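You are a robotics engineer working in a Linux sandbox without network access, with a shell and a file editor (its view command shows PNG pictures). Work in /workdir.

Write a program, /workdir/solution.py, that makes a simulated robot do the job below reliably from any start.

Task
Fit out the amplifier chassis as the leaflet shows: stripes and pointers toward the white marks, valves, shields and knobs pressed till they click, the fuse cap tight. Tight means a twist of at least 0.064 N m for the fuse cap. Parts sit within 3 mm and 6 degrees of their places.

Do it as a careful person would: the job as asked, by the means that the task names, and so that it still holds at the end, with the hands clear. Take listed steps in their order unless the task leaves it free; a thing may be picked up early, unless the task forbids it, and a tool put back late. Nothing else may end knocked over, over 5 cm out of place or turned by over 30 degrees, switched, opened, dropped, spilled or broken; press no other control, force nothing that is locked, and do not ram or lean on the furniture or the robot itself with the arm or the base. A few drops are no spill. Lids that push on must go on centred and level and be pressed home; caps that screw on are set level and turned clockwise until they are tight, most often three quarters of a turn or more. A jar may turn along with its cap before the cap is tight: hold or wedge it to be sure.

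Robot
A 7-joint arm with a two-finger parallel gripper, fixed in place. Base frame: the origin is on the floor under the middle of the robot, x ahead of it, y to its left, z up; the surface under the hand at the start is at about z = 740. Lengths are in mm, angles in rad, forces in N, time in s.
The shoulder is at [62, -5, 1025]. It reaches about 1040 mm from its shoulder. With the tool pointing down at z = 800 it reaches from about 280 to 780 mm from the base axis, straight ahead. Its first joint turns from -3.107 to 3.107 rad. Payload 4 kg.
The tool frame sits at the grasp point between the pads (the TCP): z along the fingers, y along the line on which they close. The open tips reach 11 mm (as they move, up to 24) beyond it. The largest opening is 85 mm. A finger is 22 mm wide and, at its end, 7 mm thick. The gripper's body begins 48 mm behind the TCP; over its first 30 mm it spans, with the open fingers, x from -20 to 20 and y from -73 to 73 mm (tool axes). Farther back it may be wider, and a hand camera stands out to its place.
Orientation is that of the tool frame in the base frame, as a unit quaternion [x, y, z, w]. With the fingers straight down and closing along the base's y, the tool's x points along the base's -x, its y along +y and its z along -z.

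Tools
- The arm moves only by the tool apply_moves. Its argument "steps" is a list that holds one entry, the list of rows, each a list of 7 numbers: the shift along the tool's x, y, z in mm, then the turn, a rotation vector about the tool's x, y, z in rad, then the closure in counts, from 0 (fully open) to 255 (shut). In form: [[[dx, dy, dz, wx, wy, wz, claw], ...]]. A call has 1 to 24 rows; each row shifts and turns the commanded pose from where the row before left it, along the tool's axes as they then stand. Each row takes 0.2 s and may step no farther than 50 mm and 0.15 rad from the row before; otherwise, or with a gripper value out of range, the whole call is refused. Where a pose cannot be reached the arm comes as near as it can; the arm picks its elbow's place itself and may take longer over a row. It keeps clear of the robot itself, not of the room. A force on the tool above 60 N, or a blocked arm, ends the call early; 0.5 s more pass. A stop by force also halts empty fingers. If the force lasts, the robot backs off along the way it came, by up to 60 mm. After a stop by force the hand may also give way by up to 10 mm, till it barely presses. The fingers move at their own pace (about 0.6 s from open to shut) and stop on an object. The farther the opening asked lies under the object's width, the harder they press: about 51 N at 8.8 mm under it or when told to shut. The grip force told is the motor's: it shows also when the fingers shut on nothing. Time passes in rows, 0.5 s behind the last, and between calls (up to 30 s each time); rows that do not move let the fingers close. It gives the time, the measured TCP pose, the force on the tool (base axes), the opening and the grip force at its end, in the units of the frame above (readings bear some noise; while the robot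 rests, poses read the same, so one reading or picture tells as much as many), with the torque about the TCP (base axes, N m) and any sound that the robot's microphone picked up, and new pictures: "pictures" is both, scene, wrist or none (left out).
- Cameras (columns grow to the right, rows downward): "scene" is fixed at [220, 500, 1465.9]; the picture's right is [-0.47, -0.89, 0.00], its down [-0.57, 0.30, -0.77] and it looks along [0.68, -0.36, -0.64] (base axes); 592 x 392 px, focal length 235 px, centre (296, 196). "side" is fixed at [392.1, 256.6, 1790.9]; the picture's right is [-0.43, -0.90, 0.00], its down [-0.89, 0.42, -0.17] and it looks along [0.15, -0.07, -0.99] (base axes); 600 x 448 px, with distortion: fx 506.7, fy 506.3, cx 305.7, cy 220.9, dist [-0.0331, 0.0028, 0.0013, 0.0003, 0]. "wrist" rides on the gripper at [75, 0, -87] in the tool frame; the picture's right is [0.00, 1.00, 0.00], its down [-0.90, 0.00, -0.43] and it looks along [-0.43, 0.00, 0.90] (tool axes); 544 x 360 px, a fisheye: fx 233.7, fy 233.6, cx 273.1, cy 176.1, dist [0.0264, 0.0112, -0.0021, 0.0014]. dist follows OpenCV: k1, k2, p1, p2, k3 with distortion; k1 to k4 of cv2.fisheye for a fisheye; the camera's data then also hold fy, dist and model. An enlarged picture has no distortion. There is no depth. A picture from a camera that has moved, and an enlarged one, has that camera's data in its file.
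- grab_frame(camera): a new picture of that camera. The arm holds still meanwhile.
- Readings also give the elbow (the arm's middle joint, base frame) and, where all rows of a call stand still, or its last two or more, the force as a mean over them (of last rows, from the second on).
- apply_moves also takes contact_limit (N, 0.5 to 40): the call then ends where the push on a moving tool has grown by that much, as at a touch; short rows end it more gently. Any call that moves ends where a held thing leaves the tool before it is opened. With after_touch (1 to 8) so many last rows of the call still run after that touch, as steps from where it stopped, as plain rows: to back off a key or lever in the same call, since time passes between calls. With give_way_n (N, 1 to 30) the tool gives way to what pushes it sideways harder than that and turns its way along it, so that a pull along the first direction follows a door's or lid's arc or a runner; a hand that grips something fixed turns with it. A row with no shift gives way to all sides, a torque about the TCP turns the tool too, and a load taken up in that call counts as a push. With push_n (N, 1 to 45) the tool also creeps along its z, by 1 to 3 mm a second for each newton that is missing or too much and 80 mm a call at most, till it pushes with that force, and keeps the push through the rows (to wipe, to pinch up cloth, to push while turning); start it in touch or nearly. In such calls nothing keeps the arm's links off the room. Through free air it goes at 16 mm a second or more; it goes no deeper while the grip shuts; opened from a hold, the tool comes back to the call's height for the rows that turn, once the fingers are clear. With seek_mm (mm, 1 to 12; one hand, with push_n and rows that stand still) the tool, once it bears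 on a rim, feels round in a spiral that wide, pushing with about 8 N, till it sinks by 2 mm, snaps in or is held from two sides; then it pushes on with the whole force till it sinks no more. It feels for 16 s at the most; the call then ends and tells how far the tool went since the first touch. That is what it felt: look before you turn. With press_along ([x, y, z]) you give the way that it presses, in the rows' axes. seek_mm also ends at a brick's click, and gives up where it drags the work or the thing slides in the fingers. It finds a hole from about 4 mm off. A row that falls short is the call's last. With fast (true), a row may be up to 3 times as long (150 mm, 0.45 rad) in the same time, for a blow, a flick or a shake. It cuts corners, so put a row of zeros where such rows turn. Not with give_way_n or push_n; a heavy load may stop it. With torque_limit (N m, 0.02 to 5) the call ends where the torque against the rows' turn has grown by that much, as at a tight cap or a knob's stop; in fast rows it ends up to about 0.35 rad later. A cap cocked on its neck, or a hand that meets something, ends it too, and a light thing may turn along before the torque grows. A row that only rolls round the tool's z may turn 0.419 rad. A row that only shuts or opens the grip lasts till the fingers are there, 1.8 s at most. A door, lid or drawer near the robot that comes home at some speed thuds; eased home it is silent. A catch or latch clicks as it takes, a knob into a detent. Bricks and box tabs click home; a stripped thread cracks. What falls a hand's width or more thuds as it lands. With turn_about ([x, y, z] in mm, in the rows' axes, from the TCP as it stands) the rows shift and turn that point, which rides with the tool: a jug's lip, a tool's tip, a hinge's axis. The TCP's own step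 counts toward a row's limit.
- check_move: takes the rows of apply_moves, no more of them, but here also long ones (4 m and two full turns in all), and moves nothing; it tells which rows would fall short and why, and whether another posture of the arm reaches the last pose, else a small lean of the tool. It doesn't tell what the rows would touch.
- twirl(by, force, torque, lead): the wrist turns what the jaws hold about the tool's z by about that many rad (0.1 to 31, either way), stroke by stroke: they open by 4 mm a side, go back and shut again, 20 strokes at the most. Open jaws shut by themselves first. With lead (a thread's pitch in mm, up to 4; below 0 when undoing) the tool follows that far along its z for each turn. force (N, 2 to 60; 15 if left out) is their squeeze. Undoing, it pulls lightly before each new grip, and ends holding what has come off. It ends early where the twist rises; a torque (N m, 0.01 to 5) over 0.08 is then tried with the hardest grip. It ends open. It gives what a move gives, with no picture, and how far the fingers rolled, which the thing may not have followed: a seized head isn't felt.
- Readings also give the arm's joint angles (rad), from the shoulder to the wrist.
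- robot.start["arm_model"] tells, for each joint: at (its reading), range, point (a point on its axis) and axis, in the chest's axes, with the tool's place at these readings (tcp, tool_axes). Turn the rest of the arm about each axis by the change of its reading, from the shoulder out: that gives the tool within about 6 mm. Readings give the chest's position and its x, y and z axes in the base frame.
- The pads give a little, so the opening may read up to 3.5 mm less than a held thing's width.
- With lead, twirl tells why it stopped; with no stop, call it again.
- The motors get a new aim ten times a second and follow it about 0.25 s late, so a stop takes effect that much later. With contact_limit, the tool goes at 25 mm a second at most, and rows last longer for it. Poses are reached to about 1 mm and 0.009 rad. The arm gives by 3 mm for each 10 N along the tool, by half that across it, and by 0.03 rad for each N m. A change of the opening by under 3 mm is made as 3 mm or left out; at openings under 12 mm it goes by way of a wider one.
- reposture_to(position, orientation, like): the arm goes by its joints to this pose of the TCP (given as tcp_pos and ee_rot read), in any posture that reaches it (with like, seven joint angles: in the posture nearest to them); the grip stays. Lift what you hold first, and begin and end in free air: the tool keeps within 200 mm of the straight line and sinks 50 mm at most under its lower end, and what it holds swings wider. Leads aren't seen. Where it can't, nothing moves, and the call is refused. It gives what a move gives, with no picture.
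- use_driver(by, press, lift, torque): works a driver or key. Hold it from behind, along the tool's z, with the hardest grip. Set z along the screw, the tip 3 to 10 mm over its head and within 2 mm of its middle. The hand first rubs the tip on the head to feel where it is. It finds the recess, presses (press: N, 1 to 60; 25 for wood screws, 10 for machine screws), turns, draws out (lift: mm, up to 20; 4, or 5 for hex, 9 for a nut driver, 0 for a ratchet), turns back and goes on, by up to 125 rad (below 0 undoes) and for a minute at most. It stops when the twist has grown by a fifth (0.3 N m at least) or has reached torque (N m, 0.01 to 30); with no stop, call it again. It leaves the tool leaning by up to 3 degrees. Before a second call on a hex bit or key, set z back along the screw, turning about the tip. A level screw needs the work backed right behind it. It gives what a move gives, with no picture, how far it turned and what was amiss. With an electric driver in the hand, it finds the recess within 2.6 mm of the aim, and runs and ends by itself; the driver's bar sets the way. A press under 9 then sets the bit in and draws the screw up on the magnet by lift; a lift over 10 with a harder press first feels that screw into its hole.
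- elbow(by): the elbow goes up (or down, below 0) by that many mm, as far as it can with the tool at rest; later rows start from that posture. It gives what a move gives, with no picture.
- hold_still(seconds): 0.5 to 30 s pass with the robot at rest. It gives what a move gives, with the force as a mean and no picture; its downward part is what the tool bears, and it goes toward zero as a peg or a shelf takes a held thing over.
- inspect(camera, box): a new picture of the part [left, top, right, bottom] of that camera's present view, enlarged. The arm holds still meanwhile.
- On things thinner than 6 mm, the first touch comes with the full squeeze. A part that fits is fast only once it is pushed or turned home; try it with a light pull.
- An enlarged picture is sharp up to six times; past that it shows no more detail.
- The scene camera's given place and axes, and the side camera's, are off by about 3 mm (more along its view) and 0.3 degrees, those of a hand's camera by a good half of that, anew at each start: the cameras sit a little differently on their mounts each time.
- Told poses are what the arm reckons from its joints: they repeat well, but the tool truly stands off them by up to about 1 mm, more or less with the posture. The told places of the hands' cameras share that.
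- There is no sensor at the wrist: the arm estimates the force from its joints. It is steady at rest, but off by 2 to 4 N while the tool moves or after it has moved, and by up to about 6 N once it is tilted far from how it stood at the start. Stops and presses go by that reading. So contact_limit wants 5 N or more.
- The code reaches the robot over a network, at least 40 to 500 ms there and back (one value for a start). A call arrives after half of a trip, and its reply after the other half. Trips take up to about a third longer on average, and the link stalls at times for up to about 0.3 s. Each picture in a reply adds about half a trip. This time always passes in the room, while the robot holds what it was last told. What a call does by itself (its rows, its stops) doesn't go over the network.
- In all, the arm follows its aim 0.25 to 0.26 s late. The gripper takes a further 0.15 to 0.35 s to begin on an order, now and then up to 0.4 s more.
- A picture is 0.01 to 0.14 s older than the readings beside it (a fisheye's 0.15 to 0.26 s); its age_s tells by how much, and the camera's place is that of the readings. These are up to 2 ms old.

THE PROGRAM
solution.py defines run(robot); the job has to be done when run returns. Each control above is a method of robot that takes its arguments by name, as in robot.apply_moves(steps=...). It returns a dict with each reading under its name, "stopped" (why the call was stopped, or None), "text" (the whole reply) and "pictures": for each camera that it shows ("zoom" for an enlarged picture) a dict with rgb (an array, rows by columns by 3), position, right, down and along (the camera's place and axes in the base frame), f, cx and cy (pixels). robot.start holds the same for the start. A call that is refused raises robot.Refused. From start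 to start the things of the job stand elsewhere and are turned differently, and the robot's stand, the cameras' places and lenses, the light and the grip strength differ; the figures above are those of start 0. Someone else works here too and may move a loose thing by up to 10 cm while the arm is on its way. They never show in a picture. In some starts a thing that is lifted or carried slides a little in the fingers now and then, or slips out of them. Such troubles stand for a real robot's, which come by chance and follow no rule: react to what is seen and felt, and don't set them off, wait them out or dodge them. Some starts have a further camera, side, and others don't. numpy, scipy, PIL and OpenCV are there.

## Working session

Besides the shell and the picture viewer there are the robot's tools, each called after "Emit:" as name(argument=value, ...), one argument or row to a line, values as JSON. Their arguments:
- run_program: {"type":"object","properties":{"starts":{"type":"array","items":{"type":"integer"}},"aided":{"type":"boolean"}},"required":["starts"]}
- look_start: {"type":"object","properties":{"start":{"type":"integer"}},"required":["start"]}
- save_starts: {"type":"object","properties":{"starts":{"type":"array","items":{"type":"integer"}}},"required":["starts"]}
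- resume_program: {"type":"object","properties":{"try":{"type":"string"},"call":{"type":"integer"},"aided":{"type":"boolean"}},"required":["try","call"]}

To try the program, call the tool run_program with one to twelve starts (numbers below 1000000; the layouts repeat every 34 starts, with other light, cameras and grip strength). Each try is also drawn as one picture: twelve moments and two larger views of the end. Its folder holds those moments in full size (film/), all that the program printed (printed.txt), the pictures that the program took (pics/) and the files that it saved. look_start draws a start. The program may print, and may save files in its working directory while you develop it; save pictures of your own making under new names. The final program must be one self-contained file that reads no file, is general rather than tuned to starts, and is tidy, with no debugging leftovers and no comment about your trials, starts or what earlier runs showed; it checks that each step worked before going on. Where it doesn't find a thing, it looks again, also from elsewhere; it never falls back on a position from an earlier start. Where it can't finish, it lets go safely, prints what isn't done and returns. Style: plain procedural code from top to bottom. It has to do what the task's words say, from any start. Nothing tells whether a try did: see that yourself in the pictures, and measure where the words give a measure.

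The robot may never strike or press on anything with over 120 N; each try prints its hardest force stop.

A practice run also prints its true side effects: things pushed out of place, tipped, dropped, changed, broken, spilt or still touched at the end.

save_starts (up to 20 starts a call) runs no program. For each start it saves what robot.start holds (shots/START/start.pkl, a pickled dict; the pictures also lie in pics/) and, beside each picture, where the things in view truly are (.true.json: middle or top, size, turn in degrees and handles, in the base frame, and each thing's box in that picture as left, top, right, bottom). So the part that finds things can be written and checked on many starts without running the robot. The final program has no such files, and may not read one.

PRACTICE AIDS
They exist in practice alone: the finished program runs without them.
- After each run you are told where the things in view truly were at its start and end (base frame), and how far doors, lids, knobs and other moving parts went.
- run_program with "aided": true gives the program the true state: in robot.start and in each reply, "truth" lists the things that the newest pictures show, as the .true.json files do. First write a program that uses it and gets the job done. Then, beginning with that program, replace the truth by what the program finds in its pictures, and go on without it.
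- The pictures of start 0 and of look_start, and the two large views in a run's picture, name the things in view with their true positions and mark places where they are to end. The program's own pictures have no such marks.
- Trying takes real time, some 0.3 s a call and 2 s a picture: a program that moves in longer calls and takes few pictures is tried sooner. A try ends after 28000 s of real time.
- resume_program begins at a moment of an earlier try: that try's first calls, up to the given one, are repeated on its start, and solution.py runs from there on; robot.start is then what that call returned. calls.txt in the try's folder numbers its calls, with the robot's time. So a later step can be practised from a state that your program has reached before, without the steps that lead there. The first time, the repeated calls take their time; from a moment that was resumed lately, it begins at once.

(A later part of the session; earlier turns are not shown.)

```bash
cd /workdir && cat src/a_head.py src/b_shapes.py src/c_arm.py
```

```text
"""Fits out the amplifier chassis: big valves, small valves, shields, fuse, fuse cap, knobs.

Lengths are in mm, angles in rad, forces in N. A pose is a 4x4 matrix. A part's frame has its
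origin under its foot, z along its axis, and its stripe or pointer toward -y.
"""
import cv2
import numpy as np
from scipy import ndimage, optimize
from scipy.spatial.transform import Rotation

X, Y, Z = np.eye(3)
DEG = np.pi / 180
state = {}


# ---------------------------------------------------------------- poses

def unit(v):
    v = np.asarray(v, float)
    return v / np.maximum(np.linalg.norm(v, axis=-1, keepdims=True), 1e-9)


def turn(vector):
    return Rotation.from_rotvec(np.array(vector, float)).as_matrix()


def spin(angle, axis=Z):
    return turn(np.multiply.outer(angle, axis))


def pose(position=(0, 0, 0), axes=np.eye(3)):
    position, axes = np.asarray(position, float), np.asarray(axes, float)
    T = np.zeros(np.broadcast_shapes(position.shape[:-1], axes.shape[:-2]) + (4, 4))
    T[..., :3, :3], T[..., :3, 3], T[..., 3, 3] = axes, position, 1
    return T


def inverse(T):
    R = np.swapaxes(T[..., :3, :3], -1, -2)
    return pose(-(R @ T[..., :3, 3:])[..., 0], R)


def carry(T, points):
    """The points of a frame in the frame above it."""
    points = np.asarray(points, float)
    if points.ndim == 1:
        return T[..., :3, :3] @ points + T[..., :3, 3]
    return points @ np.swapaxes(T[..., :3, :3], -1, -2) + T[..., None, :3, 3]


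def shifted(T, shift):
    return pose(T[..., :3, 3] + shift, T[..., :3, :3])


def axes_from(y, z):
    z = unit(z)
    x = unit(np.cross(y, z))
    return np.stack(np.broadcast_arrays(x, np.cross(z, x), z), -1)


def angle_between(a, b):
    return np.arccos(np.clip(np.sum(unit(a) * unit(b), -1), -1, 1))


def heading(angle):
    angle = np.asarray(angle, float)
    return np.stack([np.cos(angle), np.sin(angle), 0 * angle], -1)


def wrap(angle):
    return (angle + np.pi) % (2 * np.pi) - np.pi


def grid(*ranges):
    return np.stack(np.meshgrid(*ranges, indexing='ij'), -1).reshape(-1, len(ranges)).astype(float)


# ---------------------------------------------------------------- what the things look like

def block(x0, x1, y0, y1, z0, z1):
    low, high = np.array([x0, y0, z0], float), np.array([x1, y1, z1], float)
    return pose((low + high) / 2), (high - low) / 2, False


def drum(radius, z0, z1, x=0, y=0):
    return pose([x, y, (z0 + z1) / 2]), np.array([radius, radius, (z1 - z0) / 2]), True


DECK = 46.0
BIG_SOCKETS = [(-63, 42), (-2, 42), (61, 42)]
SMALL_SOCKETS = [(-136, -35), (-80, -35), (-24, -35)]
SHAFTS = [(36, -35), (90, -35)]
HOLDER = (143, -35)
BIG_HOLES = [(33, 68), (33, 0), (-33, 68)]
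SMALL_HOLES = [(-33, 0), (33, -68), (-33, -68)]
FUSE_BLOCK = (-33, -80)
LEAN = 27 * DEG

SOLIDS = {
    'rectifier': [drum(10.5, 0, 10), drum(16.5, 10, 34), drum(17, 34, 50), drum(19.5, 50, 80), drum(14, 80, 103)],
    'power': [drum(10.5, 0, 10), drum(16, 10, 32), drum(14.5, 32, 88)],
    'preamp': [drum(6.5, 0, 7), drum(10.5, 7, 53), drum(6, 53, 61)],
    'shield': [drum(13.5, 0, 65)],
    'fuse': [drum(3.15, 0, 32)],
    'cap': [drum(9.5, 0, 18)],
    'knob': [drum(9.5, 0, 3.5), drum(7, 3.5, 14), block(-4.5, 4.5, -6, 12, 12, 20), block(-2.8, 2.8, -13, -6, 4, 20),
             block(-1, 1, -19, -13, 4, 20)],
    'chassis': [block(-170, 170, -85, 85, -DECK, 0), block(-167, -107, 10, 74, 0, 52), block(107, 167, 10, 74, 0, 52)]
               + [drum(17, 0, 12, *at) for at in BIG_SOCKETS] + [drum(11.8, 0, 8, *at) for at in SMALL_SOCKETS]
               + [drum(3, 0, 14, *at) for at in SHAFTS] + [drum(9, 0, 14, *HOLDER), drum(6, 14, 20, *HOLDER)],
    'rack': [block(-67.5, 67.5, -105, 105, 0, 8), block(-60, 60, -95, 95, 0, 20)],
    'board': [block(-67.5, 67.5, -115, 115, 0, 8), block(-45.5, -20.5, -92.5, -67.5, 8, 18)],
    'leaflet': [(pose([0, 148.5 * np.sin(LEAN), 148.5 * np.cos(LEAN)], spin(-LEAN, X)), np.array([215, 8, 153]), False),
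                block(-215, 215, 60, 200, 0, 130), block(-900, 900, 170, 300, 0, 190)],
}


def solids_of(thing):
    shapes = thing.get('solids') or SOLIDS[thing['kind']]
    return [(thing['pose'] @ T, half, is_round) for T, half, is_round in shapes]


def scene_solids(*left_out):
    """The table and everything known to be on it."""
    solids = [block(-2000, 2000, -2000, 2000, 0, state['table'])]
    for thing in state['things']:
        if thing['pose'] is not None and not any(thing is other for other in left_out + (state['held'],)):
            solids += solids_of(thing)
    return solids


def distance(points, solid):
    """Signed distance of points from a box or a cylinder."""
    T, half, is_round = solid
    x, y, z = np.moveaxis(abs((points - T[:3, 3]) @ T[:3, :3]), -1, 0)
    if is_round:
        x, z = np.hypot(x, y) - half[0], z - half[2]
        return np.hypot(np.maximum(x, 0), np.maximum(z, 0)) + np.minimum(np.maximum(x, z), 0)
    x, y, z = x - half[0], y - half[1], z - half[2]
    outside = np.sqrt(np.maximum(x, 0) ** 2 + np.maximum(y, 0) ** 2 + np.maximum(z, 0) ** 2)
    return outside + np.minimum(np.maximum(np.maximum(x, y), z), 0)


def clearance(frames, centres, radii, solids, enough=30.0):
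    """For each frame, the least gap between spheres that ride on it and the solids."""
    gaps = np.full(len(frames), enough)
    cells = np.unique(np.round(centres / 45), axis=0, return_inverse=True)[1].ravel()
    for cell in range(cells.max() + 1):
        own, size = centres[cells == cell], radii[cells == cell]
        middle = own.mean(0)
        extent = (np.linalg.norm(own - middle, axis=1) + size).max()
        middles = carry(frames, middle)
        for solid in solids:
            near = np.flatnonzero((distance(middles, solid) - extent < gaps) & (gaps > -3))
            if len(near):
                gaps[near] = np.minimum(gaps[near], (distance(carry(frames[near], own), solid) - size).min(1))
    return gaps


def skin(kind):
    """Points on the surface of a part."""
    points = []
    for T, half, is_round in SOLIDS[kind]:
        levels = np.linspace(-1, 1, int(half[2] / 4) + 2)
        if is_round:
            ring = grid(np.arange(16) * np.pi / 8, levels)
            points.append(carry(T, (heading(ring[:, 0]) + ring[:, 1:] * Z) * half))
        else:
            points.append(carry(T, grid((-1, 1), (-1, 1), levels) * half))
    return np.vstack(points)


# ---------------------------------------------------------------- the arm's and the hand's shape

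UPPER_ARM, FOREARM, HAND = 420.8, 314.4, 309.5
JOINT_LIMIT = np.array([3.05, 2.2, 3.05, 2.53, 3.05, 2.04, 3.05])
JOINT_AXES = (Z, Y, -Z, Y, -Z, Y, -Z)
TOOL_AXES = np.diag([-1.0, -1.0, 1.0])


def arm_shape(joints):
    """Tool pose, elbow and wrist for joint angles."""
    joints = np.atleast_2d(joints)
    R, frames = np.eye(3), []
    for i, axis in enumerate(JOINT_AXES):
        R = R @ spin(joints[:, i], axis)
        frames.append(R)
    elbow = state['shoulder'] + UPPER_ARM * frames[2][:, :, 2]
    wrist = elbow + FOREARM * frames[4][:, :, 2]
    return pose(wrist + HAND * R[:, :, 2], R @ TOOL_AXES), elbow, wrist


def arm_joints(tools, swivel, flip):
    """Joint angles for tool poses, and how far (rad) they stay from limits and from a stretched arm."""
    w = tools[:, :3, 3] - HAND * tools[:, :3, 2] - state['shoulder']
    bend = (np.sum(w * w, 1) - UPPER_ARM ** 2 - FOREARM ** 2) / (2 * UPPER_ARM * FOREARM)
    q4 = np.arccos(np.clip(bend, -1, 1))
    q3 = swivel + 0 * q4
    ahead, aside = FOREARM * np.sin(q4) * np.cos(q3), -FOREARM * np.sin(q4) * np.sin(q3)
    spare = w[:, 0] ** 2 + w[:, 1] ** 2 - aside ** 2
    out = np.sqrt(np.maximum(spare, 1))
    q2 = np.arctan2(out, w[:, 2]) - np.arctan2(ahead, UPPER_ARM + FOREARM * np.cos(q4))
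    q1 = wrap(np.arctan2(w[:, 1], w[:, 0]) - np.arctan2(aside, out))
    R = spin(q1) @ spin(q2, Y) @ spin(-q3) @ spin(q4, Y)
    M = np.swapaxes(R, 1, 2) @ tools[:, :3, :3] @ TOOL_AXES
    q6 = flip * np.arccos(np.clip(M[:, 2, 2], -1, 1))
    q5 = -np.arctan2(flip * M[:, 1, 2], flip * M[:, 0, 2])
    q7 = -np.arctan2(flip * M[:, 2, 1], -flip * M[:, 2, 0])
    joints = np.stack([q1, q2, q3, q4, q5, q6, q7], 1)
    slack = np.minimum((JOINT_LIMIT - abs(joints)).min(1), q4 - 0.2)
    return joints, np.minimum(np.minimum(slack, abs(q6) - 0.1), (out - 120) / 300)


def tip_reach(width):
    """How far the finger tips reach beyond the TCP."""
    return np.sqrt(57.5 ** 2 - (width / 2 - 5.7) ** 2) - 33


def hand_spheres(width):
    """Centres and radii of spheres that cover the hand, and which of them are the finger ends."""
    half, tip = width / 2, tip_reach(width)
    across = np.linspace(-10.5, 10.5, 5)
    ends = [(x, half + y, tip - z, 0.5) for x in across for y, z in ((0.5, 0.5), (6.5, 0.5), (0.5, 8), (0.5, 17))]
    ends += [(x, half + 10, tip - z, 3.5) for x in (-7, 0, 7) for z in (10.5, 18, 26, 33)]
    ends += [(x, half + 3.5, tip - z, 3.5) for x in (-7.5, 7.5) for z in (4, 11, 18, 25, 33)]
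    spring, pivot = np.array([13.2, -77.5]), np.array([half + 7.5, tip - 44.5])
    knuckle, swing = pivot + (18, -6.5), 0.8 * (1 - width / 85)
    driver = np.array([30.6 + 32 * np.cos(swing - 0.19), -83.5 + 32 * np.sin(swing - 0.19)])
    links = [(x, *(pivot + t * (spring - pivot)), 6) for x in (-13.5, 0, 13.5) for t in (0, 0.17, 0.34, 0.55)]
    links += [(x, *(pivot + knuckle) / 2, 6) for x in (-7.5, 7.5)]
    links += [(x, *(knuckle + t * (driver - knuckle)), 7.5) for x in (-7, 7) for t in np.linspace(0, 1, 6)]
    links += [(x, 11, -58, 10) for x in (-9, 9)] + [(0, 23, -68, 19), (0, 38, -80, 15), (52, 24, -151, 25)]
    links += [(x, 10, z, 9) for x, z in ((74, -96), (90, -103), (80, -111))]
    body = [(0, 0, z, 41) for z in (-110, -135, -165, -200, -235)]
    body += [(0, 0, -85, 27), (52, 0, -115, 13), (52, 0, -151, 25), (0, 0, -270, 50), (0, 0, -310, 58)]
    side = np.array(ends + links)
    spheres = np.vstack([side, side * (1, -1, 1, 1), body])
    is_end = np.r_[np.tile(np.arange(len(side)) < len(ends), 2), np.zeros(len(body), bool)]
    return spheres[:, :3], spheres[:, 3], is_end


def load_spheres(width):
    """The hand together with the part in it."""
    centres, radii, _ = hand_spheres(width)
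    if state['held'] is not None:
        points = carry(state['grip'], skin(state['held']['kind']))
        centres, radii = np.vstack([centres, points]), np.r_[radii, np.zeros(len(points))]
    return centres, radii


def arm_clearance(joints, solids):
    """The least gap between the arm's links and the solids, and between the hand and the arm's own column."""
    tools, elbow, wrist = arm_shape(joints)
    t = np.linspace(0, 1, 7)[:, None, None]
    links = np.concatenate([elbow + t * (wrist - elbow), elbow + 0.6 * t * (state['shoulder'] - elbow)])
    gaps = np.min([distance(links, solid).min(0) for solid in solids], 0) - 58
    column = drum(60, 0, state['shoulder'][2] + 70, *state['shoulder'][:2])
    return np.minimum(gaps, distance(wrist + t * (tools[:, :3, 3] - wrist), column).min(0) - 110)


def best_joints(tools, solids, rise=0.0, near=None):
    """For each tool pose the best posture that also reaches it raised by rise, and that posture's merit.

    The merit is 0 at best and -inf where there is no such posture.
    """
    best, merit = np.zeros((len(tools), 7)), np.full(len(tools), -np.inf)
    for swivel, flip in grid((0, 0.45, -0.45, 0.9, -0.9), (1, -1)):
        joints, slack = arm_joints(tools, swivel, flip)
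        if rise:
            raised, spare = arm_joints(shifted(tools, rise * Z), swivel, flip)
            slack = np.where(abs(raised - joints).max(1) < 0.9, np.minimum(slack, spare), -1)
        score = -0.6 * abs(swivel) - 4 * np.maximum(0.3 - slack, 0)
        if near is not None:
            score = score - 0.15 * abs(joints - near).sum(1)
        better = np.flatnonzero((slack > 0.06) & (score > merit))
        if len(better):
            better = better[arm_clearance(joints[better], solids) > 12]
            best[better], merit[better] = joints[better], score[better]
    return best, merit
```

```bash
cd /workdir && cat src/d_moves.py src/e_camera.py dev.py gather.py mk.sh rect.py sheet.py
```

```text
# ---------------------------------------------------------------- moving

def take_in(reply):
    state['reply'] = reply
    state['tool'] = pose(reply['tcp_pos'], Rotation.from_quat(reply['ee_rot']).as_matrix())
    return reply


def counts(width):
    return float(np.interp(-width, [-85.1, -64.0, -41.7, -21.6, 0], [0, 65, 130, 190, 255]))


def send(rows, **options):
    rows = [[float(v) for v in row] + [round(counts(state['opening']))] for row in rows]
    return take_in(state['robot'].apply_moves(steps=[rows], **options))


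def move(target, step=30.0, swing=0.12, **options):
    """Goes along a straight line, in rows of the given length."""
    start = state['tool']
    way = target[:3, 3] - start[:3, 3]
    twist = Rotation.from_matrix(start[:3, :3].T @ target[:3, :3]).as_rotvec()
    n = max(1, int(np.ceil(max(np.linalg.norm(way) / step, np.linalg.norm(twist) / swing))))
    rows = [[*(start[:3, :3] @ turn(twist * i / n)).T @ way / n, *twist / n] for i in range(n)]
    for first in range(0, n, 24):
        reply = send(rows[first:first + 24], **options)
        if reply['stopped']:
            break
    return reply


def set_fingers(width):
    state['opening'] = width
    return send([[0] * 6])


def joints_now():
    return np.array(state['reply']['joint angles'])


def way_clearance(a, b, spheres, solids):
    path = a + np.linspace(0, 1, int(abs(b - a).max() / 0.025) + 2)[:, None] * (b - a)
    return np.minimum(clearance(arm_shape(path)[0], *spheres, solids), arm_clearance(path, solids))


def raised_joints(joints, rise):
    """The posture with the wrist that much higher, and drawn in where the arm is too short for it."""
    tool, _, wrist = arm_shape(joints)
    reach = wrist[0] + rise * Z - state['shoulder']
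    longest = max(715, np.linalg.norm(wrist[0] - state['shoulder']))
    flat = np.hypot(reach[0], reach[1])
    pull = min(0, np.sqrt(max(longest ** 2 - reach[2] ** 2, 0)) - flat)
    raised = joints.copy()
    tool = shifted(tool, rise * Z + pull * unit(reach * (1, 1, 0)))
    options = [arm_joints(tool, joints[2], flip)[0][0] for flip in (1, -1)]
    option = min(options, key=lambda q: abs(q - joints).sum())
    raised[:4] = option[:4]
    if abs(option - joints).max() < 1.2:
        raised = option
    return np.clip(raised, 0.03 - JOINT_LIMIT, JOINT_LIMIT - 0.03)


def plan_way(goal):
    """Postures that lead to the goal through free air, or None."""
    spheres, solids, start = load_spheres(state['reply']['gripper_width']), scene_solids(), joints_now()
    need = min(22.0, *(way_clearance(q, q, spheres, solids)[0] - 2 for q in (start, goal)))
    routes = [[start, goal]]
    for rise in (50, 110, 190, 300, 420):
        up, over = raised_joints(start, rise), raised_joints(goal, rise)
        routes += [[start, up, goal], [start, over, goal], [start, up, over, goal]]
    for route in routes:
        for a, b in zip(route, route[1:]):
            gaps = way_clearance(a, b, spheres, solids)
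            t = np.linspace(0, 1, len(gaps))
            afar = np.minimum(*(abs(a + t[:, None] * (b - a) - end).max(1) for end in (start, goal)))
            if (gaps < np.minimum(need + 40 * afar, 22)).any():
                break
        else:
            return route
    return None


def travel(target, joints):
    """Takes the tool through free air to a pose, in the given posture. Tells whether it got there."""
    route = plan_way(joints)
    if route is None:
        return False
    stops = []
    for a, b in zip(route, route[1:]):
        n = int(abs((b - a) * (1, 1, 0.7, 1, 0.7, 1, 0.3)).max() / 1.3) + 1
        stops += [a + (b - a) * (i + 1) / n for i in range(n)]
    for stop in stops:
        T = target if stop is stops[-1] else arm_shape(stop)[0][0]
        try:
            take_in(state['robot'].reposture_to(position=T[:3, 3].tolist(), like=stop.tolist(),
                                                orientation=Rotation.from_matrix(T[:3, :3]).as_quat().tolist()))
        except state['robot'].Refused:
            return False
    return np.linalg.norm(state['tool'][:3, 3] - target[:3, 3]) < 6


def travel_to_any(tools, merit, rise=0.0, margin=15.0):
    """Goes to the best of these tool poses that can be reached. Tells which one, or None."""
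    solids = scene_solids()
    joints, ease = best_joints(tools, solids, rise, joints_now())
    merit = merit + ease
    order = np.argsort(-merit)[:np.isfinite(merit).sum()]
    if len(order):
        order = order[clearance(tools[order], *load_spheres(state['reply']['gripper_width']), solids) > margin]
    for i in order[:6]:
        if travel(tools[i], joints[i]):
            return i
    return None


# ---------------------------------------------------------------- taking pictures

def camera_pose(picture):
    u, _, v = np.linalg.svd(np.stack([picture['right'], picture['down'], picture['along']], 1))
    return pose(picture['position'], u @ v)


def project(view, points):
    local = (points - view['camera'][:3, 3]) @ view['camera'][:3, :3]
    return local[..., :2] / np.maximum(local[..., 2:], 1) * view['f'] + view['centre']


def snap(point, size):
    """An enlarged picture from the hand's camera, about size mm across at the point."""
    lens = state['lens']
    local = carry(inverse(state['tool'] @ state['eye']), point)
    off = angle_between(local, Z)
    off *= 1 + sum(k * off ** (2 * i + 2) for i, k in enumerate(lens['dist']))
    middle = lens['f'] * off * unit(local[:2]) + (lens['cx'], lens['cy'])
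    half = max(lens['f'] * np.arctan(size / 2 / np.linalg.norm(local)), 25)
    limit = np.array(lens['rgb'].shape[1::-1])
    middle = np.clip(middle, 10, limit - 10)
    box = np.r_[np.maximum(middle - half, 0), np.minimum(middle + half, limit)]
    picture = state['robot'].inspect(camera='wrist', box=[int(v) for v in box])['pictures']['zoom']
    return make_view(picture, state['reply']['gripper_width'])


def make_view(picture, width):
    told = camera_pose(picture)
    view = dict(told=told, tool=told @ inverse(state['eye']), camera=told @ state['eye_fix'], width=width,
                f=picture['f'], centre=np.array([picture['cx'], picture['cy']]), rgb=picture['rgb'].astype(np.float32))
    return view


def hidden(points, eyes, solids, first=1.0):
    """Which points are behind a solid, seen from the eyes."""
    steps = np.array([0, 1, 2, 3.5, 5, 7, 10, 14, 19, 25, 32, 40, 50, 62, 76, 92, 110]) + first
    way = eyes - points
    steps = np.minimum(steps[:, None, None], np.linalg.norm(way, axis=-1, keepdims=True))
    samples = points + steps * unit(way)
    middle = samples.reshape(-1, 3).mean(0)
    extent = np.linalg.norm(samples - middle, axis=-1).max()
    behind = np.zeros(samples.shape[1], bool)
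    for solid in solids:
        if distance(middle, solid) < extent:
            behind |= distance(samples, solid).min(0) < -0.6
    return behind


def look(point, toward, far, size, subject=None):
    """Puts the camera about that far from the point, in about that direction, and takes a picture; or None."""
    toward = unit(toward)
    frame = axes_from(Y if abs(toward[1]) < 0.9 else X, toward)
    options = grid((1, 1.25, 1.6), (0, 1, 2, 3, 4), np.arange(12) * 30 * DEG, np.array([-6, 6, 16]) * DEG, (-0.3, 0, 0.3))
    scale, side, roll, pitch, skew = options.T
    rays = unit(toward + 0.25 * (side > 0)[:, None] * heading(side * np.pi / 2) @ frame.T)
    R = axes_from(heading(roll) @ frame.T, -rays) @ spin(skew, X) @ spin(pitch, Y)
    tools = pose(point + (far * scale)[:, None] * rays - R @ state['eye'][:3, 3], R)
    merit = -4 * (scale - 1) - 0.9 * (side > 0) - abs(skew) - abs(pitch - 6 * DEG)
    if subject is not None:
        spots, others = carry(subject['pose'], skin(subject['kind'])[::5]), scene_solids(subject)[1:]
        for way in range(5):
            merit[side == way] -= 3 * hidden(spots, point + far * rays[side == way][0], others, 4).mean()
    if travel_to_any(tools, merit) is None:
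        return None
    return snap(point, size)

import pickle,time
np.set_printoptions(precision=2,suppress=True,linewidth=150)
def show(tag):
    r=state['reply']; extra=[l for l in r['text'].split('\n') if not l.startswith(('time_s','tcp_pos','ee_rot','ft_','gripper_w','grasp_f','joint','elbow','chest','mean force'))]
    print(tag,'t',r['time_s'],r['tcp_pos'],'F',r['ft_force'],'w',r['gripper_width'],r['stopped'],extra)
def begin(robot):
    state.update(robot=robot,opening=85,things=[],held=None,table=740.,eye_fix=np.eye(4),lens=robot.start['pictures']['wrist'])
    take_in(robot.start)
    state['shoulder']=np.array(robot.start['chest position'])+robot.start['arm_model']['point'][0][0]*X
    state['eye']=inverse(state['tool'])@camera_pose(state['lens'])
KINDS={'amplifier chassis':'chassis','power valve':'power','rectifier valve':'rectifier','preamp valve':'preamp','valve shield':'shield','pointer knob':'knob','fuse cap':'cap','cartridge fuse':'fuse','shield board':'board','valve rack':'rack','amplifier leaflet':'leaflet'}
def run(robot):
    begin(robot)
    log=dict(start={k:v for k,v in robot.start.items() if k!='pictures'},eye=state['eye'],shots=[]); truth={}
    insp=robot.inspect
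    class W:
        Refused=robot.Refused
        def __getattr__(s,n): return getattr(robot,n)
        def inspect(s,**k):
            r=insp(**k); log['shots'].append([None,r['pictures']['zoom'],state['reply']['gripper_width']])
            for t in r.get('truth') or state['reply'].get('truth') or []:
                if t['name'] in KINDS: truth[(KINDS[t['name']],tuple(t['centre']))]=t
            return r
    state['robot']=W()
    for t in robot.start['truth']:
        if t['name'] in KINDS: truth[(KINDS[t['name']],tuple(t['centre']))]=t
    def tag(x): log['shots'][-1][0]=x
    move(shifted(state['tool'],(1160-state['tool'][2,3])*Z))
    state['things']=[dict(kind='x',pose=np.eye(4),solids=[block(-2000,2000,-2000,2000,0,1030)])]
    for az in (-55,-18,18,55):
        P=np.r_[600*heading(az*DEG)[:2],740]
        v=look(P,Z-0.2*heading(az*DEG),470,700)
        if v:
            tag(('wide',az))
            for t in robot.grab_frame(camera='wrist' if abs(az)<30 else 'side')['truth']:
                if t['name'] in KINDS: truth[(KINDS[t['name']],tuple(t['centre']))]=t
        else: print('no wide',az)
    have={k for k,c in truth}
    P=lambda k:[np.array(c) for kk,c in truth if kk==k]
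    for k,at in (('rack',np.mean(P('power')+P('preamp')+P('rectifier'),0)),('board',np.mean(P('shield')+P('knob'),0)),('leaflet',P('chassis')[0]),('fuse',np.mean(P('shield')+P('knob'),0))):
        if k not in {k for k,c in truth}:
            if look(at,Z,430,600): tag(('extra',k))
            for t in robot.grab_frame(camera='wrist')['truth']:
                if t['name'] in KINDS: truth[(KINDS[t['name']],tuple(t['centre']))]=t
    th=[]
    for (k,c),t in truth.items():
        c=np.array(c); R=spin(t['yaw']*DEG)
        if k=='chassis': th.append(dict(kind=k,pose=pose([c[0],c[1],786],R)))
        elif k in('rack','board'): th.append(dict(kind=k,pose=pose([c[0],c[1],740],R)))
        elif k=='leaflet': th.append(dict(kind=k,pose=pose(np.array([c[0],c[1],740])-96*R[:,1],R)))
        else: th.append(dict(kind=k,pose=np.eye(4),solids=[drum(35,740,t['foot_top_z'][1],c[0],c[1])]))
    state['things']=th
    got={t['kind']:t for t in th}
    if not all(k in got for k in('chassis','rack','board','leaflet')): print('missing',list(got))
    C=got['chassis']['pose']
    for i,(x,d) in enumerate(((-80,-.5*C[:3,0]),(80,.5*C[:3,0]),(0,-.6*C[:3,1]))):
        if look(carry(C,[x,0,0.]),Z+d,290,230): tag(('chassis',i))
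    B=got['board']['pose']; K=got['rack']['pose']
    for name,P in (('rack',carry(K,[50,0,10.])),('board',carry(B,[0,0,10.]))):
        for i,d in enumerate((0*Z,.5*B[:3,0]-.3*B[:3,1],.5*B[:3,1],-.5*B[:3,0]-.3*B[:3,1])):
            if look(P,Z+d,380,300 if name=='rack' else 400): tag((name,i))
    for (k,c),t in list(truth.items()):
        if k in('chassis','rack','board','leaflet'): continue
        if k in('power','preamp','rectifier') and t['tilt']==0 and np.random.rand()>.12: continue
        if k in('fuse','cap','knob','shield') and t['tilt'] in(0,90) and np.random.rand()>.35: continue
        a=np.random.rand()*6.28
        for i in range(3):
            for tr in range(8):
                d=Z+.55*(1-tr*.08)*heading(a+i*2.1+tr*.4*(-1)**tr)
                if not hidden(np.array([c],float),np.array(c)+200*d,solids_of(got['chassis'])+solids_of(got['leaflet']),5)[0]: break
            v=look(np.array(c)+np.random.randn(3)*2,d,220,max(t['size'])+45)
            if v: tag((k,c,i))
            else: print('no view',k,c,i)
    log['truth']=truth
    pickle.dump(log,open('log.pkl','wb')); print(len(log['shots']),'shots')
cat src/*.py dev.py ${1:-body.py} > solution.py
import numpy as np, cv2, pickle, json
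from scipy.spatial.transform import Rotation as Rot
from lib0 import project
def loadpic(f):
    d=json.load(open(f.replace('.png','.json'))); d={k:(np.array(v) if isinstance(v,list) else v) for k,v in d.items()}
    d['rgb']=cv2.imread(f)[:,:,::-1].copy(); return d
def rectify(pic,O,U,V,ur,vr,res,grid=10,gain=1.0):
    us=np.arange(ur[0],ur[1],res); vs=np.arange(vr[0],vr[1],res)
    uu,vv=np.meshgrid(us,vs); P=np.array(O)+uu[...,None]*np.array(U)+vv[...,None]*np.array(V)
    q=project(pic,P.reshape(-1,3)).reshape(*uu.shape,2).astype(np.float32)
    im=cv2.remap(pic['rgb'],q[...,0],q[...,1],cv2.INTER_LINEAR)
    im=(255*np.clip(im/255.*gain,0,1)**0.7).astype(np.uint8)
    if grid:
        ov=im.copy()
        for u in np.arange(np.ceil(ur[0]/grid)*grid,ur[1],grid):
            x=int(round((u-ur[0])/res)); cv2.line(ov,(x,0),(x,im.shape[0]),(0,255,255) if u else (255,0,0),1)
        for v in np.arange(np.ceil(vr[0]/grid)*grid,vr[1],grid):
            y=int(round((v-vr[0])/res)); cv2.line(ov,(0,y),(im.shape[1],y),(0,255,255) if v else (255,0,0),1)
        im=cv2.addWeighted(im,0.75,ov,0.25,0)
        for u in np.arange(np.ceil(ur[0]/grid/2)*grid*2,ur[1],grid*2): cv2.putText(im,'%d'%u,(int((u-ur[0])/res)-8,10),0,0.35,(255,255,0),1)
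        for v in np.arange(np.ceil(vr[0]/grid/2)*grid*2,vr[1],grid*2): cv2.putText(im,'%d'%v,(0,int((v-vr[0])/res)+4),0,0.35,(255,255,0),1)
    return im
def tile(ims,cols,out):
    h=max(i.shape[0] for i in ims); w=max(i.shape[1] for i in ims); rows=(len(ims)+cols-1)//cols
    W=np.zeros((h*rows,w*cols,3),np.uint8)
    for k,i in enumerate(ims): W[k//cols*h:k//cols*h+i.shape[0],k%cols*w:k%cols*w+i.shape[1]]=i
    cv2.imwrite(out,W[:,:,::-1])
import sys,glob
from PIL import Image, ImageDraw
out=sys.argv[1]; cols=int(sys.argv[2]); sc=float(sys.argv[3]); fs=sys.argv[4:]
ims=[Image.open(f).convert('RGB') for f in fs]
w=int(max(i.width for i in ims)*sc); h=int(max(i.height for i in ims)*sc)
W=Image.new('RGB',(w*cols,h*((len(ims)+cols-1)//cols)))
for k,(im,f) in enumerate(zip(ims,fs)):
    im=im.resize((int(im.width*sc),int(im.height*sc)),Image.LANCZOS)
    ImageDraw.Draw(im).text((3,3),f.split('/')[-1][:-4],fill=(255,255,0))
    W.paste(im,((k%cols)*w,(k//cols)*h))
W.save(out)
```

```bash
cd /workdir && ls runs runs/012_start68 && cat > ds.py <<'EOF'
import pickle,glob,numpy as np,cv2
def load(s):
    return pickle.load(open(glob.glob('runs/012_start%d/log.pkl'%s)[0],'rb'))
def sheet(ims,cols,out,sc=1,labels=None):
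    ims=[cv2.resize(np.clip(i,0,255).astype(np.uint8),None,fx=sc,fy=sc,interpolation=cv2.INTER_AREA if sc<1 else cv2.INTER_LINEAR) for i in ims]
    ims=[i if i.ndim==3 else np.dstack([i]*3) for i in ims]
    h=max(i.shape[0] for i in ims); w=max(i.shape[1] for i in ims); rows=(len(ims)+cols-1)//cols
    W=np.zeros((h*rows,w*cols,3),np.uint8)
    for k,i in enumerate(ims):
        i=np.ascontiguousarray(i)
        if labels: cv2.putText(i,str(labels[k]),(2,12),0,0.42,(255,255,0),1)
        W[k//cols*h:k//cols*h+i.shape[0],k%cols*w:k%cols*w+i.shape[1]]=i
    cv2.imwrite(out,W[:,:,::-1])
EOF
python -c "
from ds import *
L=load(70)
print([s[0] for s in L['shots']])
S=L['shots'][:16]
sheet([s[1]['rgb'] for s in S],4,'tmp/a.png',0.75,[s[0] for s in S])
"
```

```text
runs:
002_start1
004_start0
005_start4
006_start4
007_start0
008_start4
009_start8
010_start8
011_start0
011_start3
012_start68
012_start69
012_start70
012_start71
012_start72
012_start73
012_start74
012_start75
012_start76
012_start77
012_start78
012_start79

runs/012_start68:
calls.txt
film
film.png
log.pkl
pics
printed.txt
solution.py
[('wide', -55), ('wide', -18), ('wide', 18), ('wide', 55), ('chassis', 0), ('chassis', 1), ('chassis', 2), ('rack', 0), ('rack', 1), ('rack', 2), ('rack', 3), ('board', 0), ('board', 1), ('board', 2), ('board', 3), ('shield', (354.0, -591.0, 761.0), 0), ('shield', (354.0, -591.0, 761.0), 1), ('shield', (354.0, -591.0, 761.0), 2), ('preamp', (672.0, -165.0, 783.0), 0), ('preamp', (672.0, -165.0, 783.0), 1), ('preamp', (672.0, -165.0, 783.0), 2), ('preamp', (602.0, -283.0, 750.0), 0), ('preamp', (602.0, -283.0, 750.0), 1), ('preamp', (602.0, -283.0, 750.0), 2), ('knob', (296.0, -493.0, 748.0), 0), ('knob', (296.0, -493.0, 748.0), 1), ('knob', (296.0, -493.0, 748.0), 2), ('knob', (185.0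, -609.0, 758.0), 0), ('knob', (185.0, -609.0, 758.0), 1), ('knob', (185.0, -609.0, 758.0), 2), ('cap', (354.0, -762.0, 749.0), 0), ('cap', (354.0, -762.0, 749.0), 1)]
```

View /workdir/tmp/a.png

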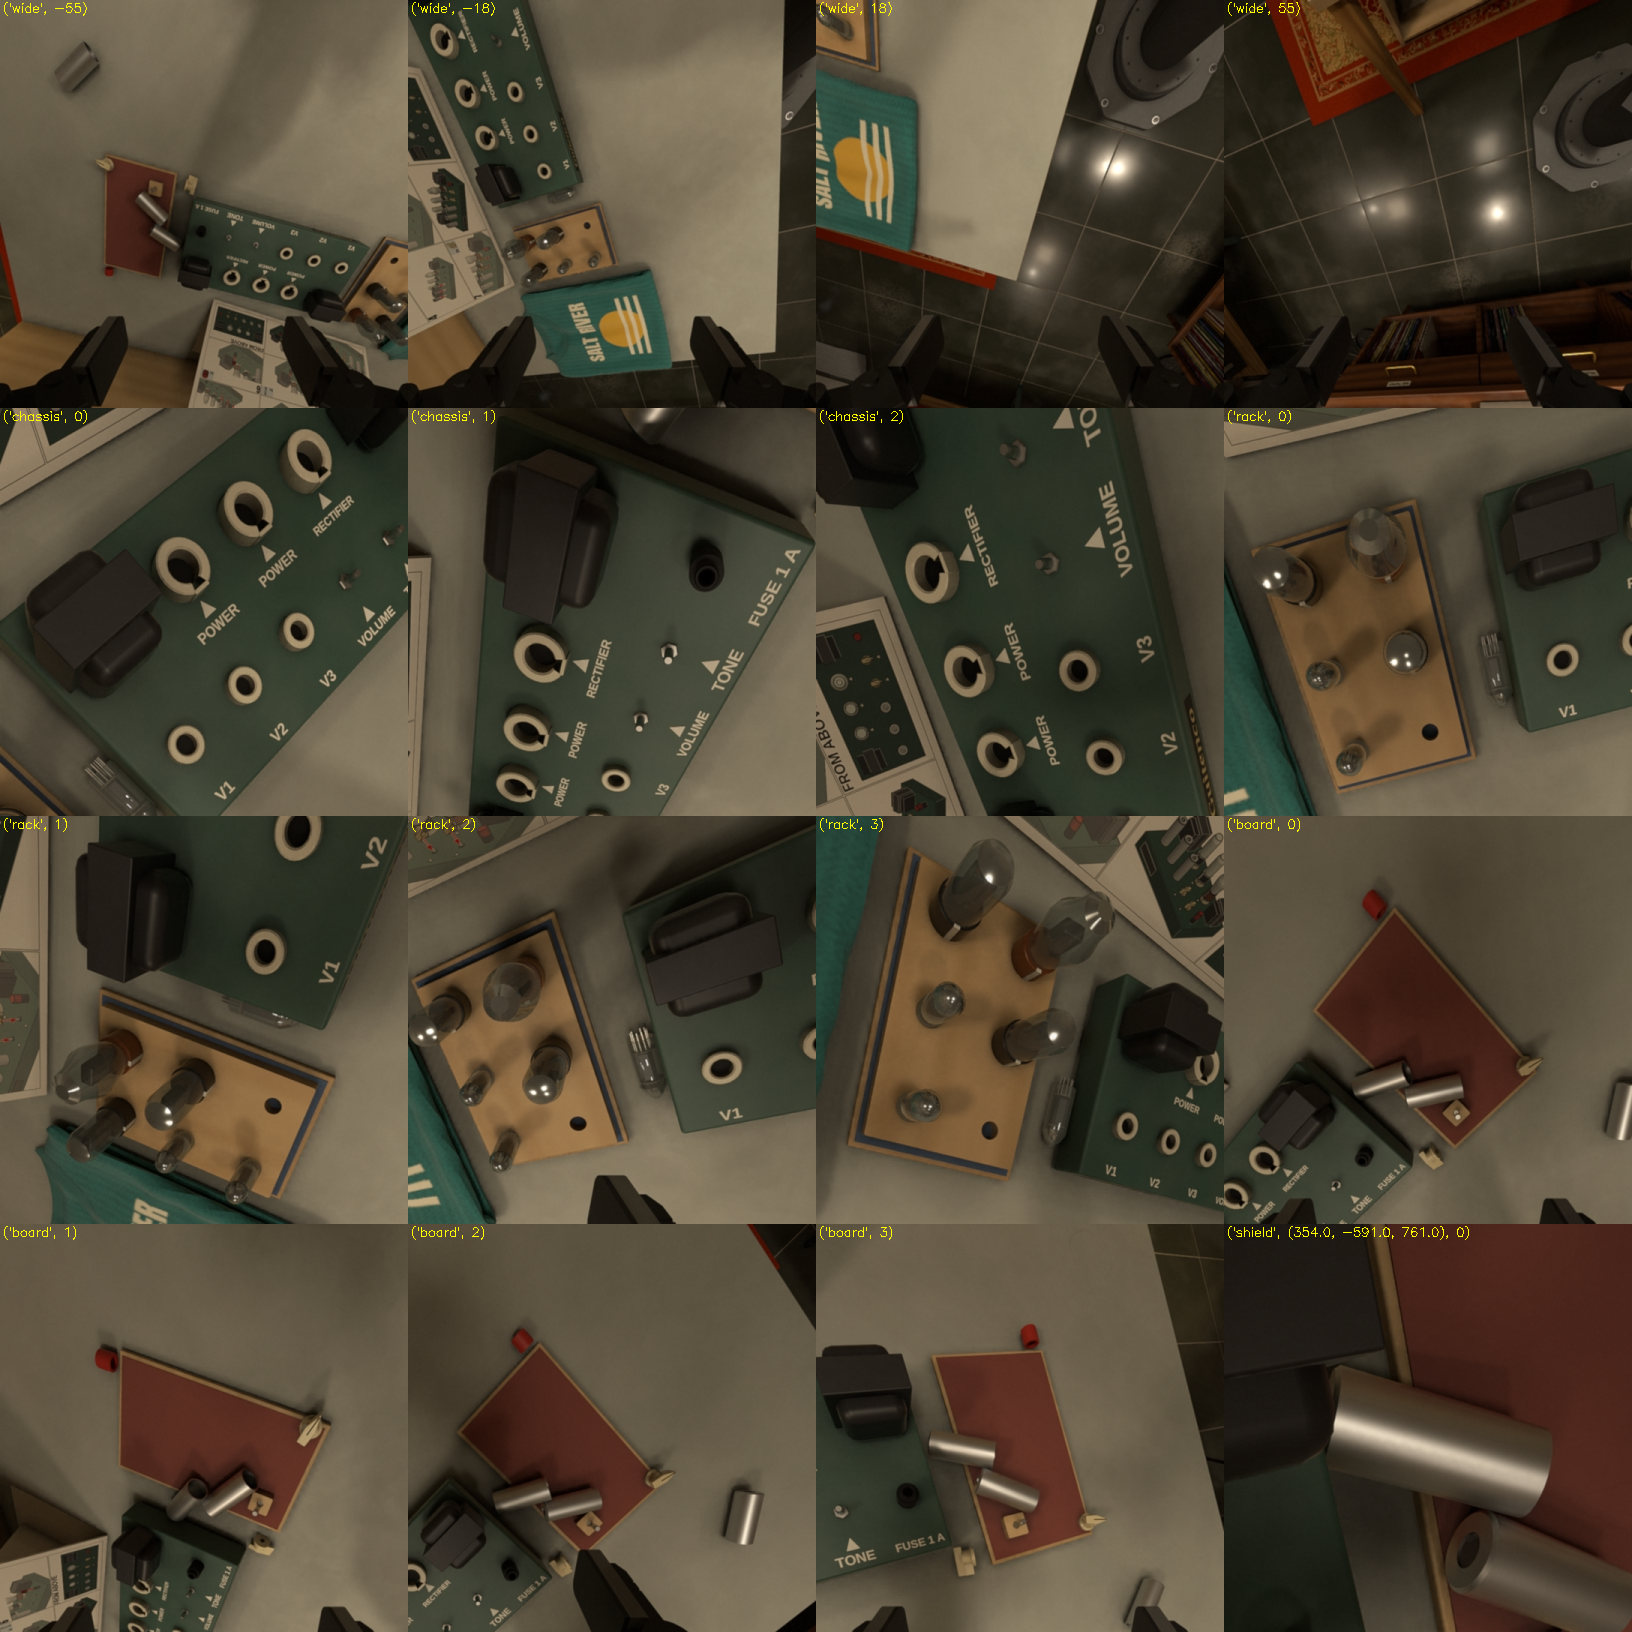

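```bash
cd /workdir && python -c "
from ds import *
L=load(70)
for k,t in L['truth'].items(): print({a:b for a,b in t.items() if a not in('box',)})
print(L['start'].keys())
" | cut -c1-260; sed -n 1,200p calib2.py | head -70
```

```text
{'name': 'amplifier chassis', 'centre': [499.0, -435.0, 789.0], 'size': [340.0, 170.0, 98.0], 'yaw': -135.0, 'tilt': 0, 'foot_top_z': [740.0, 838.0]}
{'name': 'cartridge fuse', 'centre': [267.0, -553.0, 764.0], 'size': [6.0, 6.0, 32.0], 'yaw': -135.0, 'tilt': 0, 'foot_top_z': [748.0, 780.0]}
{'name': 'power valve', 'centre': [673.0, -260.0, 793.0], 'size': [32.0, 32.0, 88.0], 'yaw': -135.0, 'tilt': 0, 'foot_top_z': [749.0, 837.0]}
{'name': 'power valve', 'centre': [768.0, -261.0, 793.0], 'size': [32.0, 32.0, 88.0], 'yaw': -135.0, 'tilt': 0, 'foot_top_z': [749.0, 837.0]}
{'name': 'rectifier valve', 'centre': [721.0, -308.0, 800.0], 'size': [39.0, 37.0, 103.0], 'yaw': -135.0, 'tilt': 0, 'foot_top_z': [749.0, 852.0]}
{'name': 'preamp valve', 'centre': [720.0, -213.0, 783.0], 'size': [21.0, 21.0, 61.0], 'yaw': -135.0, 'tilt': 0, 'foot_top_z': [753.0, 814.0]}
{'name': 'valve shield', 'centre': [354.0, -591.0, 761.0], 'size': [27.0, 27.0, 65.0], 'yaw': 45.0, 'tilt': 104, 'foot_top_z': [739.0, 783.0]}
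{'name': 'preamp valve', 'centre': [672.0, -165.0, 783.0], 'size': [21.0, 21.0, 61.0], 'yaw': -135.0, 'tilt': 0, 'foot_top_z': [753.0, 814.0]}
{'name': 'valve shield', 'centre': [295.0, -578.0, 761.0], 'size': [27.0, 27.0, 65.0], 'yaw': 39.0, 'tilt': 90, 'foot_top_z': [748.0, 775.0]}
{'name': 'preamp valve', 'centre': [602.0, -283.0, 750.0], 'size': [21.0, 21.0, 61.0], 'yaw': -135.0, 'tilt': 90, 'foot_top_z': [737.0, 763.0]}
{'name': 'valve shield', 'centre': [66.0, -554.0, 754.0], 'size': [27.0, 27.0, 65.0], 'yaw': -1.0, 'tilt': 90, 'foot_top_z': [735.0, 772.0]}
{'name': 'pointer knob', 'centre': [296.0, -493.0, 748.0], 'size': [19.0, 31.0, 20.0], 'yaw': 39.0, 'tilt': 102, 'foot_top_z': [737.0, 760.0]}
{'name': 'pointer knob', 'centre': [185.0, -609.0, 758.0], 'size': [19.0, 31.0, 20.0], 'yaw': -58.0, 'tilt': 0, 'foot_top_z': [748.0, 768.0]}
{'name': 'fuse cap', 'centre': [354.0, -762.0, 749.0], 'size': [19.0, 19.0, 18.0], 'yaw': -137.0, 'tilt': 88, 'foot_top_z': [735.0, 763.0]}
{'name': 'valve rack', 'centre': [697.0, -237.0, 750.0], 'size': [135.0, 210.0, 20.0], 'yaw': -135.0, 'tilt': 0, 'foot_top_z': [740.0, 760.0]}
{'name': 'amplifier leaflet', 'centre': [762.0, -520.0, 873.0], 'size': [420.0, 193.0, 265.0], 'yaw': -139.0, 'tilt': 0, 'foot_top_z': [740.0, 1005.0]}
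{'name': 'shield board', 'centre': [301.0, -633.0, 749.0], 'size': [135.0, 230.0, 18.0], 'yaw': -135.0, 'tilt': 0, 'foot_top_z': [740.0, 758.0]}
dict_keys(['stopped', 'text', 'time_s', 'tcp_pos', 'ee_rot', 'ft_force', 'ft_torque', 'gripper_width', 'grasp_force', 'joint angles', 'elbow', 'chest position', 'chest axes', 'truth', 'arm_model'])
exec(open('src/a_head.py').read())
import pickle,sys
np.set_printoptions(precision=2,suppress=True,linewidth=150)
L=[l for l in pickle.load(open('runs/009_start8/log.pkl','rb')) if l[0].startswith('ch')]
def campose(p):
    U,_,V=np.linalg.svd(np.stack([p['right'],p['down'],p['along']],1)); return pose(p['position'],U@V)
g0=dict(o0=-62,o1=0,o2=62,oy=42,oz=15,oR=17,or_=10,n0=-140,n1=-82,n2=-24,ny=-38,nz=12,nR=11.7,nr=6.5,t0=-63,t1=0,t2=63,t3=36,t4=91,ta=20.5,tb=10.5,tc=-60,td=-70.5,tw=5.5,tw2=5.5,hx=170,hy=85,hz=-1)
names=list(g0)
def model(v):
    g=dict(zip(names,v)); P=[];N=[]
    a=np.linspace(-55,235,24)*DEG; h=heading(a)
    for i in range(3):
        c=np.array([g['o%d'%i],g['oy'],g['oz']]); P+=[c+g['oR']*h,c+g['or_']*h]; N+=[h,-h]
    h=heading(np.arange(20)*18*DEG)
    for i in range(3):
        c=np.array([g['n%d'%i],g['ny'],g['nz']]); P+=[c+g['nR']*h,c+g['nr']*h]; N+=[h,-h]
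    t=np.linspace(.2,.8,5)[:,None]
    for i in range(5):
        x=g['t%d'%i]; a,b,w=(g['ta'],g['tb'],g['tw']) if i<3 else (g['tc'],g['td'],g['tw2'])
        c=np.array([[x,a,0],[x-w,b,0],[x+w,b,0]])
        for k in range(3):
            e=c[(k+1)%3]-c[k]; P.append(c[k]+t*e); N.append(np.tile(unit(np.cross(e,Z)),(5,1)))
    t=np.linspace(.05,.95,30)[:,None]
    c=np.array([[-g['hx'],-g['hy'],g['hz']],[g['hx'],-g['hy'],g['hz']],[g['hx'],g['hy'],g['hz']],[-g['hx'],g['hy'],g['hz']]])
    for k in range(4):
        e=c[(k+1)%4]-c[k]; P.append(c[k]+t*e); N.append(np.tile(-unit(np.cross(e,Z)),(30,1)))
    return np.vstack(P),np.vstack(N)
def vec(v): return pose(v[:3],turn(v[3:6]/200))
C0=pose([573.5,105,780],spin(-91*DEG))
nv=len(L); ng=len(names)
def proj(x,k,P):
    pic=L[k][2]; cam=campose(pic)@vec(x[6:12])@vec(x[12+ng+6*k:18+ng+6*k]); d=carry(inverse(cam)@C0@vec(x[:6]),P)
    return d[:,:2]/d[:,2:]*pic['f']+[pic['cx'],pic['cy']]
x=np.r_[np.zeros(12),list(g0.values()),np.zeros(6*nv)]; x0=x.copy()
sig=np.r_[5,5,5,5,5,5,3,3,3,1,1,1,np.full(ng,5),np.tile([.3,.3,.3,.15,.15,.15],nv)]
G=[cv2.GaussianBlur(l[2]['rgb'].astype(np.float32).mean(2),(0,0),.8) for l in L]
for it,reach in enumerate((18,16,14,12,10,8,8,8,6,5,4,3,3,2)):
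    sig[12:12+ng]=.1 if it<5 else 5
    P,N=model(x[12:12+ng]); obs=[]
    for k in range(nv):
        q=proj(x,k,P); t=unit(proj(x,k,P+np.cross(Z,N))-q); n=np.c_[t[:,1],-t[:,0]]; n*=np.sign(np.sum(n*(proj(x,k,P+N)-q),1))[:,None]
        s=np.arange(-reach,reach+.1,.25); S=q[:,None]+s[None,:,None]*n[:,None]
        def smp(S): return cv2.remap(G[k],S[...,0].astype(np.float32),S[...,1].astype(np.float32),cv2.INTER_CUBIC)
        d=sum(smp(S-n[:,None]+j*t[:,None])-smp(S+n[:,None]+j*t[:,None]) for j in (-1,0,1))/3
        i=d.argmax(1); ok=(d.max(1)>12)&(i>0)&(i<len(s)-1)&(q.min(1)>12)&(q.max(1)<532)
        cam=carry(inverse(C0),L[k][2]['position']); ok[-120:]&=(np.sum((cam-P[-120:])*N[-120:],1)>10)
        obs.append((ok,n[ok],S[np.arange(len(q)),i][ok]))
    def res(x):
        P,N=model(x[12:12+ng])
        return np.r_[np.concatenate([np.sum((proj(x,k,P[o])-e)*n,1) for k,(o,n,e) in enumerate(obs)]),(x-x0)/sig*.5]
    r=optimize.least_squares(res,x,loss='cauchy',f_scale=max(.5,reach/4),max_nfev=6); x=r.x
    print(reach,len(r.fun),np.median(abs(r.fun)))
print('chassis',x[:6],'eye',x[6:12]); print({n:round(float(v),2) for n,v in zip(names,x[12:12+ng])}); print(x[12+ng:].reshape(-1,6))
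```

```bash
cd /workdir && python - <<'EOF'
import json,glob
N={'power valve':'P','rectifier valve':'R','preamp valve':'p','valve shield':'S','pointer knob':'K','fuse cap':'C','cartridge fuse':'F'}
import numpy as np
for s in range(34):
    T={}
    for f in glob.glob('shots/%d/pics/*.true.json'%s):
        d=json.load(open(f)); d=d if isinstance(d,list) else d.get('things',d)
        for t in d: T[(t['name'],tuple(t['centre']))]=t
    ch=[t for (n,c),t in T.items() if n=='amplifier chassis'][0]
    out=[]
    for (n,c),t in sorted(T.items()):
        if n in N and (t['tilt']>3 or np.hypot(*c[:2])>800): out.append('%s%d/r%d'%(N[n],t['tilt'],np.hypot(*c[:2])))
    c=ch['centre']
    print(s,'ch r%d az%d yaw%d'%(np.hypot(*c[:2]),np.degrees(np.arctan2(c[1],c[0])),ch['yaw']),sum(n in N for n,c in T),' '.join(out))
EOF
```

```text
0 ch r684 az15 yaw-92 12 K24/r552 K35/r674 P91/r722 p0/r832 p48/r771 R0/r851 S78/r549 S90/r622 S90/r758
1 ch r582 az19 yaw139 13 C88/r465 K27/r624 P92/r739 P0/r847 p90/r649 R0/r809 S90/r670 S90/r690 S90/r750
2 ch r661 az-41 yaw-135 13 C88/r840 K102/r575 P0/r811 p90/r665 S90/r557 S90/r648 S104/r688
3 ch r642 az4 yaw90 12 C90/r843 p90/r606 S90/r744 S90/r756 S90/r904
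4 ch r588 az20 yaw5 12 K102/r511 P92/r668 P0/r878 p90/r748 R87/r789 S90/r560 S90/r660 S90/r709
5 ch r702 az3 yaw168 12 C87/r835 K108/r580 P92/r667 p90/r592 S90/r552 S90/r746
6 ch r587 az18 yaw128 12 K102/r665 P0/r847 R0/r809 S100/r489 S90/r714 S90/r764
7 ch r576 az6 yaw-88 13 P91/r678 p90/r636 S100/r598 S90/r680 S90/r885
8 ch r582 az10 yaw-91 12 S80/r628 S80/r691 S90/r790
9 ch r640 az17 yaw-90 12 C88/r530 P92/r727 P0/r847 R0/r809 S90/r665 S90/r621 S102/r732
10 ch r704 az-43 yaw-23 12 C88/r852 K30/r724 S90/r672 S90/r698 S90/r861
11 ch r604 az16 yaw-93 12 P93/r652 P0/r847 p90/r708 p90/r746 R0/r809 S90/r593 S90/r702 S90/r779
12 ch r691 az-41 yaw132 12 C87/r868 K102/r697 p90/r658 S90/r628 S90/r661 S105/r668
13 ch r579 az19 yaw-9 12 K102/r604 P0/r847 p90/r701 R0/r809 S90/r412 S90/r645 S90/r707
14 ch r600 az-1 yaw-90 12 C87/r533 K102/r562 p90/r590 S90/r649 S90/r749 S99/r804
15 ch r651 az5 yaw-170 12 K12/r725 K0/r829 P92/r756 p90/r710 p90/r802 R0/r848 S90/r547 S90/r677 S90/r680
16 ch r619 az18 yaw-90 13 P0/r847 R0/r809 S90/r684 S96/r656 S90/r715
17 ch r596 az9 yaw-96 12 S90/r616 S90/r628
18 ch r642 az4 yaw90 12 C0/r836 P92/r711 p120/r663 S100/r588 S90/r668 S99/r823
19 ch r601 az0 yaw-90 12 K102/r668 p90/r637 S90/r691 S90/r730 S90/r793
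20 ch r625 az18 yaw-104 12 P0/r847 R0/r809 S90/r392 S90/r527 S80/r708
21 ch r662 az-4 yaw-90 13 C90/r833 K22/r635 p90/r669 S90/r728 S90/r768 S90/r832
22 ch r661 az3 yaw-90 13 C87/r773 P0/r811 p90/r678 S90/r661 S90/r723 S101/r824
23 ch r661 az5 yaw83 12 C0/r861 p90/r700 R87/r592 S90/r742 S90/r813
24 ch r626 az13 yaw-90 12 C88/r570 K24/r627 P32/r673 P0/r818 S90/r647 S90/r727 S104/r680
25 ch r679 az-41 yaw-133 13 C90/r621 P0/r811 p90/r658 S90/r730 S90/r647 S90/r808
26 ch r619 az14 yaw-89 12 C90/r577 K103/r494 K102/r608 P0/r818 p90/r643 S78/r509 S90/r664 S90/r846
27 ch r630 az6 yaw-90 12 C88/r746 K180/r481 K102/r585 P91/r621 S90/r618 S90/r631
28 ch r644 az14 yaw88 13 F0/r824 p90/r674 S90/r626 S90/r729 S81/r883
29 ch r626 az13 yaw-90 12 K23/r625 P0/r818 p90/r738 S90/r677 S90/r690 S90/r744
30 ch r602 az25 yaw-7 13 K25/r519 P0/r847 p90/r662 R0/r809 S90/r498 S99/r591
31 ch r701 az7 yaw-173 12 C87/r712 P92/r657 p90/r703 p90/r714 R87/r594 S90/r648 S80/r798
32 ch r585 az-16 yaw3 13 K108/r730 P92/r650 p90/r589 S90/r709 S90/r711 S90/r748
33 ch r588 az9 yaw-95 12 K32/r599 S90/r655 S90/r777 S77/r756
```

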